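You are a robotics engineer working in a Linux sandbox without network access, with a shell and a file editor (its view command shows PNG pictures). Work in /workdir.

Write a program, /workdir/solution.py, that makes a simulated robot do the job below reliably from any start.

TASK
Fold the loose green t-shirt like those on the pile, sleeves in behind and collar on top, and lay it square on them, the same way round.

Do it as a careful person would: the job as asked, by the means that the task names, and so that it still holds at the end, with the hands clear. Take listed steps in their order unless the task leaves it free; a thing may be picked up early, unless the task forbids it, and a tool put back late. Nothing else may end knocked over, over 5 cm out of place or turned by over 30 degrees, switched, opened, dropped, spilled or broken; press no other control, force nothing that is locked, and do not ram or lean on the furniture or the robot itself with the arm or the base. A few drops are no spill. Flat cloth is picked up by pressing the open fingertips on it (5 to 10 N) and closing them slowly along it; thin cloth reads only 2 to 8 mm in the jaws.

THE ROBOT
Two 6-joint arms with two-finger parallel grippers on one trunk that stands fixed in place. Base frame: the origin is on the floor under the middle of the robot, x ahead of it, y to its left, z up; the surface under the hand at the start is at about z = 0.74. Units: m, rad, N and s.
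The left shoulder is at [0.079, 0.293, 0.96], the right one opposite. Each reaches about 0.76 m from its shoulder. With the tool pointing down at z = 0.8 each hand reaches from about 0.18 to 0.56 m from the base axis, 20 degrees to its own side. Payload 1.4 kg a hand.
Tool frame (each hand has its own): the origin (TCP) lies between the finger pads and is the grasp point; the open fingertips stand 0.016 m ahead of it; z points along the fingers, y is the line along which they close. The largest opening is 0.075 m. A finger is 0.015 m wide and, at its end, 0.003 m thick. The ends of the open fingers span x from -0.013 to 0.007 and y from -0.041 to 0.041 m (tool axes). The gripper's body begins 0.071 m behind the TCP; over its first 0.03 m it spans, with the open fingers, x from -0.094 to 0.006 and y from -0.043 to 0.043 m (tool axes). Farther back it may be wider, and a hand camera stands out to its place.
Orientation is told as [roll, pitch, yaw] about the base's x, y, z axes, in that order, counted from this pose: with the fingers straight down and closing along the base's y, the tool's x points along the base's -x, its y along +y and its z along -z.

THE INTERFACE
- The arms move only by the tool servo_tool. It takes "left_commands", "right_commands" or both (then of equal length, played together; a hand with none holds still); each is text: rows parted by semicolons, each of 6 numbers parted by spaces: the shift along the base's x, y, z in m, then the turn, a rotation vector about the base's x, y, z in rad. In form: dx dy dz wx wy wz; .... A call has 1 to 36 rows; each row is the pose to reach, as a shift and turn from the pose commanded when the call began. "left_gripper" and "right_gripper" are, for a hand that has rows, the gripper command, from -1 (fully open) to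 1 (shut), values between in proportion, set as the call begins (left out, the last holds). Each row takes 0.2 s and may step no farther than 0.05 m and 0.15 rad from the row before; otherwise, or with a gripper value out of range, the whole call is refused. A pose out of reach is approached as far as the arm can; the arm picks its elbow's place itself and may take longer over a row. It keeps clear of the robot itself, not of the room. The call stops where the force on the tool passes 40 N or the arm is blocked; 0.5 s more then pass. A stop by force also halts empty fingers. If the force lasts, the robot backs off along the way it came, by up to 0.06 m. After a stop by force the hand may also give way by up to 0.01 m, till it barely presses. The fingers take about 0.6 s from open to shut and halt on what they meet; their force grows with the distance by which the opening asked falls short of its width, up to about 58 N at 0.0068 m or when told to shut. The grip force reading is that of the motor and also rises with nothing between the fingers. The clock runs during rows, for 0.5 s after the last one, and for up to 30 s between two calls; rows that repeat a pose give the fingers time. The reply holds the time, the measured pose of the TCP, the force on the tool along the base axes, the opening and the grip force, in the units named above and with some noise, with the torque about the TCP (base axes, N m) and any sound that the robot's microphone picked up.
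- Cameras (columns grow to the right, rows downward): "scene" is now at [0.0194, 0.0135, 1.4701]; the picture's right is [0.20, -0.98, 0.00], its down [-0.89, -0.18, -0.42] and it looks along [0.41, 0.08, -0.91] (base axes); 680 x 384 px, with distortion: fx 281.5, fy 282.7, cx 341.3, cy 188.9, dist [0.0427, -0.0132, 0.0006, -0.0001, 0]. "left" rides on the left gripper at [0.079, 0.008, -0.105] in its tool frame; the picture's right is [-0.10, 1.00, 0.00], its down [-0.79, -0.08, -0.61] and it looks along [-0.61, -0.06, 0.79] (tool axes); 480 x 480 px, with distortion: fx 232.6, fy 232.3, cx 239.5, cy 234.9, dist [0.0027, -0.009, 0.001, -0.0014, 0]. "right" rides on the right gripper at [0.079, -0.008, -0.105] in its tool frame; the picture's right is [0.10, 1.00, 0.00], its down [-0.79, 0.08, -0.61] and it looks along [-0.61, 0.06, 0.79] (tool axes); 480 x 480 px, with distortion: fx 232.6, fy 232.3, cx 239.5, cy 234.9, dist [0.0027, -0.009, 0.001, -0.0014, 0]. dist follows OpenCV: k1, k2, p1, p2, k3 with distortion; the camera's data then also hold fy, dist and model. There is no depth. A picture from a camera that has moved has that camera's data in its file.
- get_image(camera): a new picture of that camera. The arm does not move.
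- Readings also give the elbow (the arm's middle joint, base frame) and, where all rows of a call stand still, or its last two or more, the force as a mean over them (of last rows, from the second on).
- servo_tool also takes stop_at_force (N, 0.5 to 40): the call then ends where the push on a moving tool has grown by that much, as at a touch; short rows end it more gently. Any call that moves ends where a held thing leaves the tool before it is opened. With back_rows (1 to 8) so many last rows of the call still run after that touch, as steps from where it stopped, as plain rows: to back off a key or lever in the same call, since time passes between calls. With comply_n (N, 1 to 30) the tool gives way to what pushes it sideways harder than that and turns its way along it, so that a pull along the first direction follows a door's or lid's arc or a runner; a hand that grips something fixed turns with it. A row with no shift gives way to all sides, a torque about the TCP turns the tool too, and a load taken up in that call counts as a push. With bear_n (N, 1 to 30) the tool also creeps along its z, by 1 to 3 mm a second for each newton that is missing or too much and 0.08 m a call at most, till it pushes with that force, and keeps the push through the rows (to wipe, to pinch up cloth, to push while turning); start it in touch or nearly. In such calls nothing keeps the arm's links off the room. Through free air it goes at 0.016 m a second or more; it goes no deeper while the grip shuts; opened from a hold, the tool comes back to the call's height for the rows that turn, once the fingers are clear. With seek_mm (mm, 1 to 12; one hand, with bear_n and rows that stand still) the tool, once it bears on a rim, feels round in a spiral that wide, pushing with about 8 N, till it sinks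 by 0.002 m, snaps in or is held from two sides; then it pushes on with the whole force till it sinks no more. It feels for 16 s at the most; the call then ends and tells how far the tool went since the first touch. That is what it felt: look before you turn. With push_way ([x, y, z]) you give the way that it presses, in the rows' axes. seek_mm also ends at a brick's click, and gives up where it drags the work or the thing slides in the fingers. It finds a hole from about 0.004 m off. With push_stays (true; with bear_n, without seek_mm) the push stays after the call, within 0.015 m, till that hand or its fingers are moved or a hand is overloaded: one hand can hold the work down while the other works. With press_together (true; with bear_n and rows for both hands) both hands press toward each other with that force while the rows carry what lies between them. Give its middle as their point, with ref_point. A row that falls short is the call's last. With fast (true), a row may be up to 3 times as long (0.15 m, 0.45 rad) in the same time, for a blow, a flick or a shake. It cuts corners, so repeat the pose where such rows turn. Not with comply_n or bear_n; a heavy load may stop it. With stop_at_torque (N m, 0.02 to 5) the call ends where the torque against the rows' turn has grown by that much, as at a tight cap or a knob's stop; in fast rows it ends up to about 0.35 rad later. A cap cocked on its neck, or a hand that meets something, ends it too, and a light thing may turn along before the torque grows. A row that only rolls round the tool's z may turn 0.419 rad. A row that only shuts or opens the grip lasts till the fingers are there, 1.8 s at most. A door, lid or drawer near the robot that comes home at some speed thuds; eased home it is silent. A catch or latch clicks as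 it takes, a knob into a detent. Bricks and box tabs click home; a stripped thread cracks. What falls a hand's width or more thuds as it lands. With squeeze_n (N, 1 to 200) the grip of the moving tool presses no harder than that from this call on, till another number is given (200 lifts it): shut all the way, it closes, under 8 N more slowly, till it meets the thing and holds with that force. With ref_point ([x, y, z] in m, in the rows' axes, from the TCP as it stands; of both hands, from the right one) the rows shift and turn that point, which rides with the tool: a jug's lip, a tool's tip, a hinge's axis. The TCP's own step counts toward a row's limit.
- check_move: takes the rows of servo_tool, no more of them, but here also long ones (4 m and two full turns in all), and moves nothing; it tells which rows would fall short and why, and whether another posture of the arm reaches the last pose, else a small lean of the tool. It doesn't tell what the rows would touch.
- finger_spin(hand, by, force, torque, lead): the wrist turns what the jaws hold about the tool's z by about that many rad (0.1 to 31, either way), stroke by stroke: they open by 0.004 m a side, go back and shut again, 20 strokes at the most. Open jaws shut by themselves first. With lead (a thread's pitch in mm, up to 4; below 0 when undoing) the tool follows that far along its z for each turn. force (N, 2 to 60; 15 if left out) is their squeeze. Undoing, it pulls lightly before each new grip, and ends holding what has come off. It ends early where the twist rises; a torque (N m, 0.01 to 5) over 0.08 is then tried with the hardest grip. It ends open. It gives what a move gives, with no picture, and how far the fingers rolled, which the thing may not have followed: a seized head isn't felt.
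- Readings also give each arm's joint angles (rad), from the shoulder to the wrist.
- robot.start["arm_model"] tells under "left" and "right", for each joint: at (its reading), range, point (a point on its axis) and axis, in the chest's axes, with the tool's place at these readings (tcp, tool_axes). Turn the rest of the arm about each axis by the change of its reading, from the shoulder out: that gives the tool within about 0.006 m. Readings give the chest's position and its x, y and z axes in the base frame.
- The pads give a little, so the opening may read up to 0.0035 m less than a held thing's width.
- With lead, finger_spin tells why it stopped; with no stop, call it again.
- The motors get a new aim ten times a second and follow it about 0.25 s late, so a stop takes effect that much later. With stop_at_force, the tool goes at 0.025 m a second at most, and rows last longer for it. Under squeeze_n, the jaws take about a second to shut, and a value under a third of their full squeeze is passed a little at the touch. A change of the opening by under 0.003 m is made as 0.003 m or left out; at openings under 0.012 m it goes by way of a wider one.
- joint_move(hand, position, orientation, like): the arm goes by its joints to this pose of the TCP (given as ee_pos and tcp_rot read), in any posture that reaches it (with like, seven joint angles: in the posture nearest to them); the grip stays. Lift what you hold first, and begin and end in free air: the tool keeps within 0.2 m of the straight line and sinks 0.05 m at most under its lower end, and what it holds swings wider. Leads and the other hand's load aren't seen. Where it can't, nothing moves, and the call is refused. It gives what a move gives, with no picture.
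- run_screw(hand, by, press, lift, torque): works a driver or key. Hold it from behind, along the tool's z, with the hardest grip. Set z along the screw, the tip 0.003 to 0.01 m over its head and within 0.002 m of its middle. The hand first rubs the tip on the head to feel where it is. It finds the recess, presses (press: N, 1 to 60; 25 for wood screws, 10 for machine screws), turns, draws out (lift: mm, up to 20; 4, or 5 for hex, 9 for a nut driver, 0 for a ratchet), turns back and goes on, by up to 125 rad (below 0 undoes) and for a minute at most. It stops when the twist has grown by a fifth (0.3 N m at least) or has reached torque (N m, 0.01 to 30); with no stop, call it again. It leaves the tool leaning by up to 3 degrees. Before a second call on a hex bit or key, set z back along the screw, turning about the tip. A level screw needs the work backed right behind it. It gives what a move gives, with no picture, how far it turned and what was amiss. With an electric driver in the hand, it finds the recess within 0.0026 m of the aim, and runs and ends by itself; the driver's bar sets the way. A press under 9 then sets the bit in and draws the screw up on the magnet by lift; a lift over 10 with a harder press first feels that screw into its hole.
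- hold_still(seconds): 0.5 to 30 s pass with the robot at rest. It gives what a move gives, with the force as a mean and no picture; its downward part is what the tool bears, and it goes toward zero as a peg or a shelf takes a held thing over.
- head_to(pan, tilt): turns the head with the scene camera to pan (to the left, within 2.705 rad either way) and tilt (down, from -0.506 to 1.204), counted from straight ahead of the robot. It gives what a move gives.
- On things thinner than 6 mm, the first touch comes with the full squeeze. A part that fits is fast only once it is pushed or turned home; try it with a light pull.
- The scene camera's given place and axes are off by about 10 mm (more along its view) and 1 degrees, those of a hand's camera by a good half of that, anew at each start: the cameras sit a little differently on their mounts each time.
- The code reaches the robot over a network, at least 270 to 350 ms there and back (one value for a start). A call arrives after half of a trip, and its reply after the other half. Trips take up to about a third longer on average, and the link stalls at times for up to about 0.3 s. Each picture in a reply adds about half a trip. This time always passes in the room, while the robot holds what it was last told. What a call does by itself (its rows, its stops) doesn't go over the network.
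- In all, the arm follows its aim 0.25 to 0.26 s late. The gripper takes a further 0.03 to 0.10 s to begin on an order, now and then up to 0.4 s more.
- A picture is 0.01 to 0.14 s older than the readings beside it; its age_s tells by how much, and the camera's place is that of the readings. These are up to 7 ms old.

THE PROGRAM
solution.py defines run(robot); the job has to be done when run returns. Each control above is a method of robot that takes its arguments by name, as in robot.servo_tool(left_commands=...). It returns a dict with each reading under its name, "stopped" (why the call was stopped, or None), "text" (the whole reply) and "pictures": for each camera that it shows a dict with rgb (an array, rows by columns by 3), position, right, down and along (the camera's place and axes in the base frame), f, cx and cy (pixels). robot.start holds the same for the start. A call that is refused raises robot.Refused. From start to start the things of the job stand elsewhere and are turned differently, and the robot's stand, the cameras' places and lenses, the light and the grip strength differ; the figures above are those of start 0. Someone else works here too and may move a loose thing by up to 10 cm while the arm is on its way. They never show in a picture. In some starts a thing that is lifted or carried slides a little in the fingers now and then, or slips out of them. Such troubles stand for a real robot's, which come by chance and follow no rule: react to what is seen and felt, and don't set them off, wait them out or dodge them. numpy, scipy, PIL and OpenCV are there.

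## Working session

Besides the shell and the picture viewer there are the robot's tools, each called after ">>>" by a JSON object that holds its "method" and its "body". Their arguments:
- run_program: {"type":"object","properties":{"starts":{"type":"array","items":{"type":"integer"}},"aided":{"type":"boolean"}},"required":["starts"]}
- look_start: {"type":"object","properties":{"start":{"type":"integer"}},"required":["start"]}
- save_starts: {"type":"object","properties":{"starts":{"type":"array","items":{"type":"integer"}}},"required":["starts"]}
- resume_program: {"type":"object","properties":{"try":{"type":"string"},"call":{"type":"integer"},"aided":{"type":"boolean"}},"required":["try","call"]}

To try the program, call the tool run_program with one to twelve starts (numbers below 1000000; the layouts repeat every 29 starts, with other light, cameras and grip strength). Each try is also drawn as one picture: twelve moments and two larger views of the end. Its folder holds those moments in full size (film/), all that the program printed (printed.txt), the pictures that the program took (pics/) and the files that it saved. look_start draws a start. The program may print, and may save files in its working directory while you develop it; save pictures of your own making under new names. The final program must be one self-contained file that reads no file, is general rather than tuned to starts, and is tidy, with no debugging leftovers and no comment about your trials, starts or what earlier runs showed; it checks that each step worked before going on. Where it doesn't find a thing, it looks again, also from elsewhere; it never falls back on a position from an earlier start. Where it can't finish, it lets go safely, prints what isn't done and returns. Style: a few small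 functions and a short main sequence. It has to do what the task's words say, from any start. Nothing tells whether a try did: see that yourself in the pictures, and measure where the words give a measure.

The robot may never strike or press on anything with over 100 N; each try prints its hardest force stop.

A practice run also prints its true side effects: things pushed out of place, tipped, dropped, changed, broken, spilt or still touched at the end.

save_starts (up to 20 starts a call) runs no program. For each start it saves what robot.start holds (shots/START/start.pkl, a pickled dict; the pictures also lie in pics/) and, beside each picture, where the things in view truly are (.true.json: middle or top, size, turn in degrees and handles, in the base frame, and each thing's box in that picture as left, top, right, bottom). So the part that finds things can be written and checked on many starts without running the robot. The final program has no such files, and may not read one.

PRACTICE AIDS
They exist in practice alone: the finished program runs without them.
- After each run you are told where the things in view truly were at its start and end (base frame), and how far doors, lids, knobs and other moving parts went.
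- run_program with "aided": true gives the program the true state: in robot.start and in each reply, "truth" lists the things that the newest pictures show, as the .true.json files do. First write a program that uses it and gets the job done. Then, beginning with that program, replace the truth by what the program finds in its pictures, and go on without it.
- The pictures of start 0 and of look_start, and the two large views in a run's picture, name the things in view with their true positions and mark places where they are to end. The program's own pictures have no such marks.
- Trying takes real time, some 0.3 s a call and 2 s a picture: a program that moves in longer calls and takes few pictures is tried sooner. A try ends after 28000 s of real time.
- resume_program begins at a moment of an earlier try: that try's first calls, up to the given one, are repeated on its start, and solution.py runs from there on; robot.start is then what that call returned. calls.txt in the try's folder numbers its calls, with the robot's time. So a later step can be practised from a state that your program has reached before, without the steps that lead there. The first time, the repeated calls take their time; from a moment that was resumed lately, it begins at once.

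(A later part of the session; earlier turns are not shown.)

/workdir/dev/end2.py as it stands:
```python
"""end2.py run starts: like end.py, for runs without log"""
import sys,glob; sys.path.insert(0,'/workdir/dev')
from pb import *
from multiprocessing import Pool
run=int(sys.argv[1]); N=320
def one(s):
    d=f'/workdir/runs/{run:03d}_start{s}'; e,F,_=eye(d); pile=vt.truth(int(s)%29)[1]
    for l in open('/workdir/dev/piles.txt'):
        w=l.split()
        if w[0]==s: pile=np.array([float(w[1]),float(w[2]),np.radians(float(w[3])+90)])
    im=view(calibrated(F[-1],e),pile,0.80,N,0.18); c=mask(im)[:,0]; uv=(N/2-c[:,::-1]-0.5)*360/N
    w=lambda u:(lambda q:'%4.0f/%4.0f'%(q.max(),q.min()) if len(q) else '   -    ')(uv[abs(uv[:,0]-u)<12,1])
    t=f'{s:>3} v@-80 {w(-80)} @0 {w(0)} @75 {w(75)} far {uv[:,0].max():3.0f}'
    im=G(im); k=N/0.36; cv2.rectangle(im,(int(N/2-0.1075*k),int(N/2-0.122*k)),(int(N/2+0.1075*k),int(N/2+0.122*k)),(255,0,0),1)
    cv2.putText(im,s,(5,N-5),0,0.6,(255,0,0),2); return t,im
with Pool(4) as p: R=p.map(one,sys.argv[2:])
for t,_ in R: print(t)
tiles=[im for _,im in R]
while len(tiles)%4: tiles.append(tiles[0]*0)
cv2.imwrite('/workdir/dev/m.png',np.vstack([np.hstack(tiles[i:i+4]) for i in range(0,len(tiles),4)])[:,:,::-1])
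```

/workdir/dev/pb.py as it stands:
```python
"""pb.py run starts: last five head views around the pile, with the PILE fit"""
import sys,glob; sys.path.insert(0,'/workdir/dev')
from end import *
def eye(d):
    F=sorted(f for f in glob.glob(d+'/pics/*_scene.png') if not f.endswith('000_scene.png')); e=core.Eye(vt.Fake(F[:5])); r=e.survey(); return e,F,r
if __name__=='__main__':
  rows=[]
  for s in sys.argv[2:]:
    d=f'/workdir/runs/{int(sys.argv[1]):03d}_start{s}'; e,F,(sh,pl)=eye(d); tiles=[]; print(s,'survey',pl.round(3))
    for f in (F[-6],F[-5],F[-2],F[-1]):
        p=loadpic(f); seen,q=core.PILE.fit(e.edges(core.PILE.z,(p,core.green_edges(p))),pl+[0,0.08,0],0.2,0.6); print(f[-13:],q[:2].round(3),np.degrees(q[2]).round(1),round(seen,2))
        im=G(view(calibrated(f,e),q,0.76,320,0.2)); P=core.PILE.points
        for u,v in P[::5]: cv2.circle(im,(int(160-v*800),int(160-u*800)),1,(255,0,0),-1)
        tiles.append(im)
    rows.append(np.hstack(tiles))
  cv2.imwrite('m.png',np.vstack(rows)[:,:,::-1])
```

```bash
cd /workdir && cat >> dev/piles.txt <<E
214 0.359 -0.366 -63
223 0.454 -0.351 -95
E
python3 dev/cor.py 65 && cp dev/cor.pkl dev/cor_065.pkl; python3 dev/end2.py 65 205 206 208 210 212 213 214 215 218 220 223 224 >/dev/null
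```

```text
212 seen 0.7595307917888563 70
220   strip [ 94 -96  97 -96  98 -98] pile 0.401 -0.305   -7 end [ 110 -104  112 -102  103 -104] 207
218   strip [ 96 -97  93 -92  93 -95] pile 0.394 -0.308  -17 end [ 106 -100  107 -104  106 -107] 213
215   strip [  93  -96   96  -93   97 -100] pile 0.465 -0.283  -16 end [ 102 -104  104 -116   96 -117] 213
223 P strip [ 98 -94  91 -90  94 -95] pile 0.457 -0.282   -4 end [ 108  -95  110 -102  106 -111] 217
214 P strip [ 102 -131   95  -92   94  -97] pile 0.317 -0.255   15 end [ 111 -100  114 -106  112 -108] 219
210   strip [ 93 -93  91 -88  90 -90] pile 0.422 -0.334   13 end [ 121 -104  122 -110  115 -108] 223
208   strip [ 91 -90  91 -92  94 -97] pile 0.416 -0.334   13 end [ 119 -105  122 -107  120 -108] 229
213   strip [ 91 -96  92 -89  93 -97] pile 0.402 -0.299    6 end [ 115  -96  118  -97  124 -104] 229
224   strip [ 93 -93  92 -91  94 -95] pile 0.308 -0.288    9 end [ 113 -101  115 -112  111 -118] 229
205   strip [ 90 -89  88 -84  90 -94] pile 0.429 -0.300   13 end [ 118  -96  120 -100  122 -110] 232
212   strip [ 95 -95  92 -94  92 -89] pile 0.318 -0.298   -4 end [ 111  -94  115 -102  121 -111] 232
206   strip [ 88 -92  92 -89  90 -95] pile 0.418 -0.341    2 end [ 115  -97  118 -105  121 -112] 233
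```

View /workdir/dev/m.png

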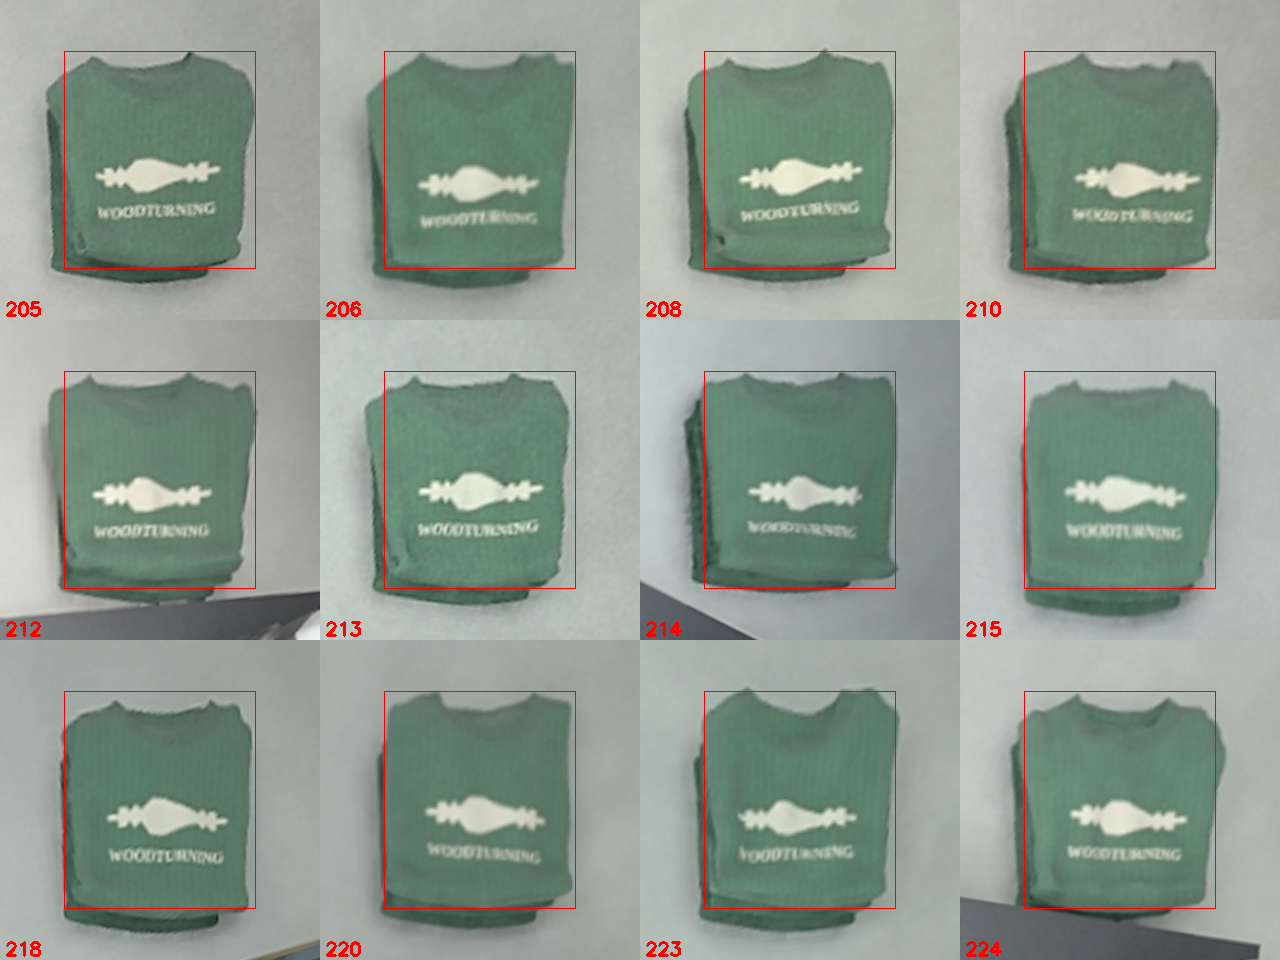

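```bash
cd /workdir && cp dev/core_new.py dev/core_064.py && sed -i 's/^FOLDS = .*/FOLDS = {FLAT: (1, (0.099, 0.095), -0.02), HALF_DONE: (-1, (0.102, 0.092), 0.004)}/' dev/core_new.py && cp dev/core_new.py solution.py && python3 -c "import solution" && diff dev/core.py solution.py
```

```text
622a623
>         """Where it stands, if that will do; else the end of the shortest push that leaves the arms some slack."""
628c629
<         return min(poses, key=lambda pose: self.strain(pose) + 0.1 * pose[1])
---
>         return min(poses, key=lambda pose: self.strain(pose) + self.strain(pose - [0, 0.03, 0]) + 0.1 * pose[1])
```

>>> {"method": "run_program", "body": {"starts": [232,236,238,240,243,245,246,250,251,255,257,260]}}

```text
start 232: the program ran to its end; ended at 213 s after 79 calls; force stops 0; side effects: none; picture: runs/066_start232/film.png
truly, at the start (base frame, m): green t-shirt middle [0.451, 0.04, 0.742], its own corners (two of the hem, then the upper outer ends) [[0.183, 0.209, 0.742], [0.201, -0.155, 0.743], [0.591, -0.227, 0.743], [0.564, 0.321, 0.743]], the middle of its top edge [0.675, 0.052, 0.742], 100% lying open; folded green t-shirt middle [0.274, -0.411, 0.771], turned -86.0 degrees; folded green t-shirt middle [0.268, -0.406, 0.75], turned -88.0 degrees
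truly, at the end (base frame, m): green t-shirt middle [0.292, -0.423, 0.797], its own corners (two of the hem, then the upper outer ends) [[0.385, -0.394, 0.798], [0.372, -0.44, 0.793], [0.349, -0.374, 0.815], [0.342, -0.433, 0.811]], the middle of its top edge [0.413, -0.407, 0.781], 27% lying open; folded green t-shirt middle [0.296, -0.416, 0.771], turned -84.0 degrees; folded green t-shirt middle [0.289, -0.417, 0.75], turned -87.0 degrees

start 236: the program ran to its end; ended at 223 s after 80 calls; force stops 0; side effects: none; picture: runs/066_start236/film.png
truly, at the start (base frame, m): green t-shirt middle [0.513, -0.018, 0.742], its own corners (two of the hem, then the upper outer ends) [[0.248, 0.156, 0.742], [0.259, -0.208, 0.743], [0.648, -0.288, 0.743], [0.631, 0.26, 0.743]], the middle of its top edge [0.737, -0.011, 0.742], 100% lying open; folded green t-shirt middle [0.427, -0.472, 0.771], turned -69.0 degrees; folded green t-shirt middle [0.419, -0.469, 0.75], turned -71.0 degrees
truly, at the end (base frame, m): green t-shirt middle [0.455, -0.462, 0.798], its own corners (two of the hem, then the upper outer ends) [[0.534, -0.419, 0.806], [0.54, -0.452, 0.8], [0.503, -0.399, 0.805], [0.489, -0.468, 0.795]], the middle of its top edge [0.566, -0.428, 0.783], 27% lying open; folded green t-shirt middle [0.458, -0.458, 0.771], turned -71.0 degrees; folded green t-shirt middle [0.452, -0.46, 0.75], turned -73.0 degrees

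start 238: the program ran to its end; ended at 223 s after 79 calls; force stops 0; side effects: none; picture: runs/066_start238/film.png
truly, at the start (base frame, m): green t-shirt middle [0.486, 0.037, 0.742], its own corners (two of the hem, then the upper outer ends) [[0.193, 0.158, 0.742], [0.272, -0.198, 0.743], [0.669, -0.203, 0.743], [0.55, 0.332, 0.743]], the middle of its top edge [0.704, 0.086, 0.742], 100% lying open; folded green t-shirt middle [0.365, -0.396, 0.771], turned -60.0 degrees; folded green t-shirt middle [0.357, -0.394, 0.75], turned -63.0 degrees
truly, at the end (base frame, m): green t-shirt middle [0.389, -0.397, 0.798], its own corners (two of the hem, then the upper outer ends) [[0.466, -0.346, 0.794], [0.457, -0.384, 0.787], [0.417, -0.324, 0.808], [0.441, -0.385, 0.796]], the middle of its top edge [0.495, -0.336, 0.78], 28% lying open; folded green t-shirt middle [0.388, -0.394, 0.771], turned -62.0 degrees; folded green t-shirt middle [0.38, -0.396, 0.75], turned -63.0 degrees

start 240: the program ran to its end; ended at 218 s after 80 calls; force stops 0; side effects: none; picture: runs/066_start240/film.png
truly, at the start (base frame, m): green t-shirt middle [0.469, 0.054, 0.742], its own corners (two of the hem, then the upper outer ends) [[0.215, 0.243, 0.742], [0.204, -0.121, 0.743], [0.588, -0.224, 0.743], [0.604, 0.324, 0.743]], the middle of its top edge [0.693, 0.047, 0.742], 100% lying open; folded green t-shirt middle [0.398, -0.412, 0.771], turned -60.0 degrees; folded green t-shirt middle [0.39, -0.41, 0.75], turned -63.0 degrees
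truly, at the end (base frame, m): green t-shirt middle [0.419, -0.404, 0.797], its own corners (two of the hem, then the upper outer ends) [[0.495, -0.341, 0.793], [0.515, -0.373, 0.798], [0.445, -0.345, 0.802], [0.448, -0.397, 0.805]], the middle of its top edge [0.525, -0.355, 0.783], 27% lying open; folded green t-shirt middle [0.424, -0.399, 0.771], turned -61.0 degrees; folded green t-shirt middle [0.417, -0.401, 0.75], turned -62.0 degrees

start 243: the program ran to its end; ended at 225 s after 82 calls; force stops 0; side effects: none; picture: runs/066_start243/film.png
truly, at the start (base frame, m): green t-shirt middle [0.487, 0.067, 0.742], its own corners (two of the hem, then the upper outer ends) [[0.212, 0.225, 0.742], [0.245, -0.138, 0.743], [0.638, -0.195, 0.742], [0.589, 0.351, 0.743]], the middle of its top edge [0.71, 0.087, 0.742], 100% lying open; folded green t-shirt middle [0.328, -0.374, 0.771], turned -56.0 degrees; folded green t-shirt middle [0.32, -0.373, 0.75], turned -58.0 degrees
truly, at the end (base frame, m): green t-shirt middle [0.342, -0.374, 0.799], its own corners (two of the hem, then the upper outer ends) [[0.392, -0.308, 0.795], [0.439, -0.357, 0.792], [0.377, -0.311, 0.819], [0.375, -0.385, 0.796]], the middle of its top edge [0.442, -0.344, 0.783], 26% lying open; folded green t-shirt middle [0.344, -0.369, 0.771], turned -65.0 degrees; folded green t-shirt middle [0.336, -0.371, 0.75], turned -67.0 degrees

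start 245: the program ran to its end; ended at 231 s after 80 calls; force stops 0; side effects: none; picture: runs/066_start245/film.png
truly, at the start (base frame, m): green t-shirt middle [0.475, -0.047, 0.742], its own corners (two of the hem, then the upper outer ends) [[0.182, 0.076, 0.742], [0.26, -0.281, 0.743], [0.657, -0.288, 0.743], [0.54, 0.248, 0.743]], the middle of its top edge [0.694, 0.0, 0.742], 100% lying open; folded green t-shirt middle [0.288, -0.448, 0.771], turned -90.0 degrees; folded green t-shirt middle [0.282, -0.443, 0.75], turned -93.0 degrees
truly, at the end (base frame, m): green t-shirt middle [0.32, -0.45, 0.798], its own corners (two of the hem, then the upper outer ends) [[0.423, -0.408, 0.786], [0.4, -0.484, 0.804], [0.376, -0.422, 0.816], [0.368, -0.456, 0.786]], the middle of its top edge [0.431, -0.46, 0.783], 27% lying open; folded green t-shirt middle [0.32, -0.455, 0.771], turned -92.0 degrees; folded green t-shirt middle [0.313, -0.451, 0.75], turned -94.0 degrees

start 246: the program ran to its end; ended at 238 s after 81 calls; force stops 0; side effects: none; picture: runs/066_start246/film.png
truly, at the start (base frame, m): green t-shirt middle [0.47, -0.07, 0.742], its own corners (two of the hem, then the upper outer ends) [[0.201, 0.099, 0.742], [0.22, -0.265, 0.743], [0.61, -0.337, 0.743], [0.583, 0.211, 0.743]], the middle of its top edge [0.694, -0.058, 0.742], 100% lying open; folded green t-shirt middle [0.36, -0.545, 0.771], turned -101.0 degrees; folded green t-shirt middle [0.355, -0.538, 0.75], turned -104.0 degrees
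truly, at the end (base frame, m): green t-shirt middle [0.336, -0.539, 0.798], its own corners (two of the hem, then the upper outer ends) [[0.437, -0.511, 0.798], [0.419, -0.555, 0.799], [0.411, -0.517, 0.813], [0.389, -0.578, 0.806]], the middle of its top edge [0.454, -0.557, 0.783], 27% lying open; folded green t-shirt middle [0.339, -0.547, 0.771], turned -101.0 degrees; folded green t-shirt middle [0.335, -0.541, 0.75], turned -103.0 degrees

start 250: the program ran to its end; ended at 224 s after 79 calls; force stops 0; side effects: none; picture: runs/066_start250/film.png
truly, at the start (base frame, m): green t-shirt middle [0.457, 0.045, 0.742], its own corners (two of the hem, then the upper outer ends) [[0.193, 0.221, 0.742], [0.202, -0.144, 0.743], [0.591, -0.226, 0.743], [0.577, 0.323, 0.743]], the middle of its top edge [0.681, 0.051, 0.742], 100% lying open; folded green t-shirt middle [0.295, -0.428, 0.771], turned -68.0 degrees; folded green t-shirt middle [0.287, -0.425, 0.75], turned -71.0 degrees
truly, at the end (base frame, m): green t-shirt middle [0.317, -0.437, 0.796], its own corners (two of the hem, then the upper outer ends) [[0.384, -0.373, 0.795], [0.422, -0.449, 0.788], [0.366, -0.379, 0.808], [0.363, -0.437, 0.789]], the middle of its top edge [0.43, -0.393, 0.783], 28% lying open; folded green t-shirt middle [0.32, -0.433, 0.771], turned -70.0 degrees; folded green t-shirt middle [0.313, -0.433, 0.75], turned -72.0 degrees

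start 251: the program ran to its end; ended at 218 s after 79 calls; force stops 0; side effects: none; picture: runs/066_start251/film.png
truly, at the start (base frame, m): green t-shirt middle [0.456, 0.066, 0.742], its own corners (two of the hem, then the upper outer ends) [[0.189, 0.238, 0.742], [0.204, -0.127, 0.743], [0.594, -0.203, 0.743], [0.571, 0.346, 0.743]], the middle of its top edge [0.68, 0.075, 0.742], 100% lying open; folded green t-shirt middle [0.378, -0.414, 0.771], turned -111.0 degrees; folded green t-shirt middle [0.374, -0.406, 0.75], turned -114.0 degrees
truly, at the end (base frame, m): green t-shirt middle [0.367, -0.415, 0.8], its own corners (two of the hem, then the upper outer ends) [[0.468, -0.426, 0.788], [0.442, -0.464, 0.786], [0.429, -0.381, 0.805], [0.409, -0.433, 0.786]], the middle of its top edge [0.47, -0.471, 0.783], 26% lying open; folded green t-shirt middle [0.368, -0.417, 0.771], turned -111.0 degrees; folded green t-shirt middle [0.364, -0.411, 0.75], turned -114.0 degrees

start 255: the program ran to its end; ended at 216 s after 81 calls; force stops 0; side effects: none; picture: runs/066_start255/film.png
truly, at the start (base frame, m): green t-shirt middle [0.516, 0.067, 0.742], its own corners (two of the hem, then the upper outer ends) [[0.235, 0.215, 0.742], [0.282, -0.147, 0.743], [0.677, -0.189, 0.743], [0.607, 0.355, 0.743]], the middle of its top edge [0.738, 0.095, 0.742], 100% lying open; folded green t-shirt middle [0.46, -0.434, 0.771], turned -80.0 degrees; folded green t-shirt middle [0.453, -0.43, 0.75], turned -83.0 degrees
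truly, at the end (base frame, m): green t-shirt middle [0.446, -0.444, 0.797], its own corners (two of the hem, then the upper outer ends) [[0.546, -0.408, 0.794], [0.522, -0.434, 0.8], [0.503, -0.4, 0.806], [0.479, -0.46, 0.796]], the middle of its top edge [0.569, -0.427, 0.786], 27% lying open; folded green t-shirt middle [0.448, -0.438, 0.771], turned -80.0 degrees; folded green t-shirt middle [0.443, -0.44, 0.75], turned -82.0 degrees

start 257: the program ran to its end; ended at 188 s after 67 calls; force stops 0; side effects: none; picture: runs/066_start257/film.png
truly, at the start (base frame, m): green t-shirt middle [0.448, 0.076, 0.742], its own corners (two of the hem, then the upper outer ends) [[0.176, 0.24, 0.742], [0.202, -0.124, 0.743], [0.594, -0.188, 0.743], [0.555, 0.359, 0.743]], the middle of its top edge [0.671, 0.092, 0.742], 100% lying open; folded green t-shirt middle [0.317, -0.402, 0.771], turned -95.0 degrees; folded green t-shirt middle [0.312, -0.395, 0.75], turned -98.0 degrees
truly, at the end (base frame, m): green t-shirt middle [0.313, -0.4, 0.796], its own corners (two of the hem, then the upper outer ends) [[0.44, -0.351, 0.788], [0.396, -0.431, 0.791], [0.363, -0.361, 0.795], [0.356, -0.425, 0.799]], the middle of its top edge [0.434, -0.42, 0.781], 27% lying open; folded green t-shirt middle [0.317, -0.402, 0.771], turned -95.0 degrees; folded green t-shirt middle [0.312, -0.395, 0.75], turned -98.0 degrees

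start 260: the program ran to its end; ended at 228 s after 80 calls; force stops 0; side effects: none; picture: runs/066_start260/film.png
truly, at the start (base frame, m): green t-shirt middle [0.455, 0.062, 0.742], its own corners (two of the hem, then the upper outer ends) [[0.183, 0.225, 0.742], [0.209, -0.138, 0.743], [0.601, -0.203, 0.743], [0.562, 0.344, 0.743]], the middle of its top edge [0.678, 0.077, 0.742], 100% lying open; folded green t-shirt middle [0.405, -0.43, 0.771], turned -69.0 degrees; folded green t-shirt middle [0.397, -0.427, 0.75], turned -71.0 degrees
truly, at the end (base frame, m): green t-shirt middle [0.426, -0.434, 0.797], its own corners (two of the hem, then the upper outer ends) [[0.504, -0.371, 0.794], [0.514, -0.427, 0.793], [0.473, -0.377, 0.801], [0.466, -0.437, 0.797]], the middle of its top edge [0.537, -0.382, 0.783], 28% lying open; folded green t-shirt middle [0.431, -0.428, 0.771], turned -69.0 degrees; folded green t-shirt middle [0.423, -0.429, 0.75], turned -71.0 degrees
```

```bash
cd /workdir && cmp solution.py dev/core_new.py && echo same; tail -5 dev/piles.txt; cat dev/cor.py; cat dev/end2.py; ls runs | tail -14
```

```text
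same
222 0.371 -0.413 -111
226 0.458 -0.435 -81
231 0.429 -0.428 -69
214 0.359 -0.366 -63
223 0.454 -0.351 -95
"""cor.py run:starts: strip before pick-up beside the packet just after the lay, with measures"""
import sys,glob,pickle; sys.path.insert(0,'/workdir/dev')
from pb import *
from multiprocessing import Pool
def one(a):
    run,s=a; d=f'/workdir/runs/{run:03d}_start{s}'; e,F,(sh,pl)=eye(d); strip=None
    n=len([l for l in open(d+'/calls.txt') if l[0].isdigit()]); j=len(F)-(2 if n>=76 else 1)
    for i in range(j-3,j-7,-1):
        p=loadpic(F[i]); E=e.edges(0.747,(p,core.green_edges(p))); seen,q=core.STRIP.fit(E,(0.47,0.05,0.5),0.08,0.3); strip=i,q,E
        if seen>0.93: break
        print(s,'seen',seen,n)
    i,q,E=strip; P=core.own_axes(q,E); P=P[(abs(P[:,1])<0.15)&(abs(P[:,0])<0.3)]; w=[]
    for u in (-0.22,0,0.18):
        v=P[abs(P[:,0]-u)<0.01,1]; w+=[np.median(v[v>0])*1000,np.median(v[v<0])*1000]
    p=loadpic(F[i]); pile=core.PILE.fit(e.edges(0.76,(p,core.green_edges(p))),pl+[0,0.08,0],0.2,0.6)[1]
    N=240; im=view(calibrated(F[j],e),pile,0.797,N*2,0.16); c=mask(im)[:,0]; uv=(N-c[:,::-1]-0.5)*160/N
    x=[uv[abs(uv[:,0]-u)<12,1] for u in (-80,0,80)]; x=[f(v) for v in x for f in (np.max,np.min)]
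    a=G(view(calibrated(F[i],e),q+[0.12*np.cos(q[2]),0.12*np.sin(q[2]),0],0.747,N,0.16))[:,30:210]
    im=np.hstack([a,G(cv2.resize(im,(N,N),interpolation=cv2.INTER_AREA))]).copy(); cv2.putText(im,s,(5,N-5),0,0.6,(255,0,0),2)
    return dict(s=s,strip=np.array(w),pile=pile,pushed=n>=76,end=np.array(x),im=im,q=q)
A=[(int(a.split(":")[0]),d.split("start")[1]) for a in sys.argv[1:] for d in sorted(glob.glob(f"/workdir/runs/{int(a):03d}_*"))]
with Pool(4) as p: R=p.map(one,A)
R.sort(key=lambda r:r['end'][4]-r['end'][5]); pickle.dump(R,open('/workdir/dev/cor.pkl','wb'))
for r in R: print(r['s'],'P' if r['pushed'] else ' ','strip',r['strip'].round().astype(int),'pile %.3f %.3f %4.0f'%(*r['pile'][:2],np.degrees(r['pile'][2])),'end',r['end'].round().astype(int),round(r['end'][4]-r['end'][5]))
tiles=[r['im'] for r in R]
while len(tiles)%4: tiles.append(tiles[0]*0)
cv2.imwrite('/workdir/dev/m.png',np.vstack([np.hstack(tiles[i:i+4]) for i in range(0,len(tiles),4)])[:,:,::-1])
"""end2.py run starts: like end.py, for runs without log"""
import sys,glob; sys.path.insert(0,'/workdir/dev')
from pb import *
from multiprocessing import Pool
run=int(sys.argv[1]); N=320
def one(s):
    d=f'/workdir/runs/{run:03d}_start{s}'; e,F,_=eye(d); pile=vt.truth(int(s)%29)[1]
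    for l in open('/workdir/dev/piles.txt'):
        w=l.split()
        if w[0]==s: pile=np.array([float(w[1]),float(w[2]),np.radians(float(w[3])+90)])
    im=view(calibrated(F[-1],e),pile,0.80,N,0.18); c=mask(im)[:,0]; uv=(N/2-c[:,::-1]-0.5)*360/N
    w=lambda u:(lambda q:'%4.0f/%4.0f'%(q.max(),q.min()) if len(q) else '   -    ')(uv[abs(uv[:,0]-u)<12,1])
    t=f'{s:>3} v@-80 {w(-80)} @0 {w(0)} @75 {w(75)} far {uv[:,0].max():3.0f}'
    im=G(im); k=N/0.36; cv2.rectangle(im,(int(N/2-0.1075*k),int(N/2-0.122*k)),(int(N/2+0.1075*k),int(N/2+0.122*k)),(255,0,0),1)
    cv2.putText(im,s,(5,N-5),0,0.6,(255,0,0),2); return t,im
with Pool(4) as p: R=p.map(one,sys.argv[2:])
for t,_ in R: print(t)
tiles=[im for _,im in R]
while len(tiles)%4: tiles.append(tiles[0]*0)
cv2.imwrite('/workdir/dev/m.png',np.vstack([np.hstack(tiles[i:i+4]) for i in range(0,len(tiles),4)])[:,:,::-1])
065_start223
065_start224
066_start232
066_start236
066_start238
066_start240
066_start243
066_start245
066_start246
066_start250
066_start251
066_start255
066_start257
066_start260
```

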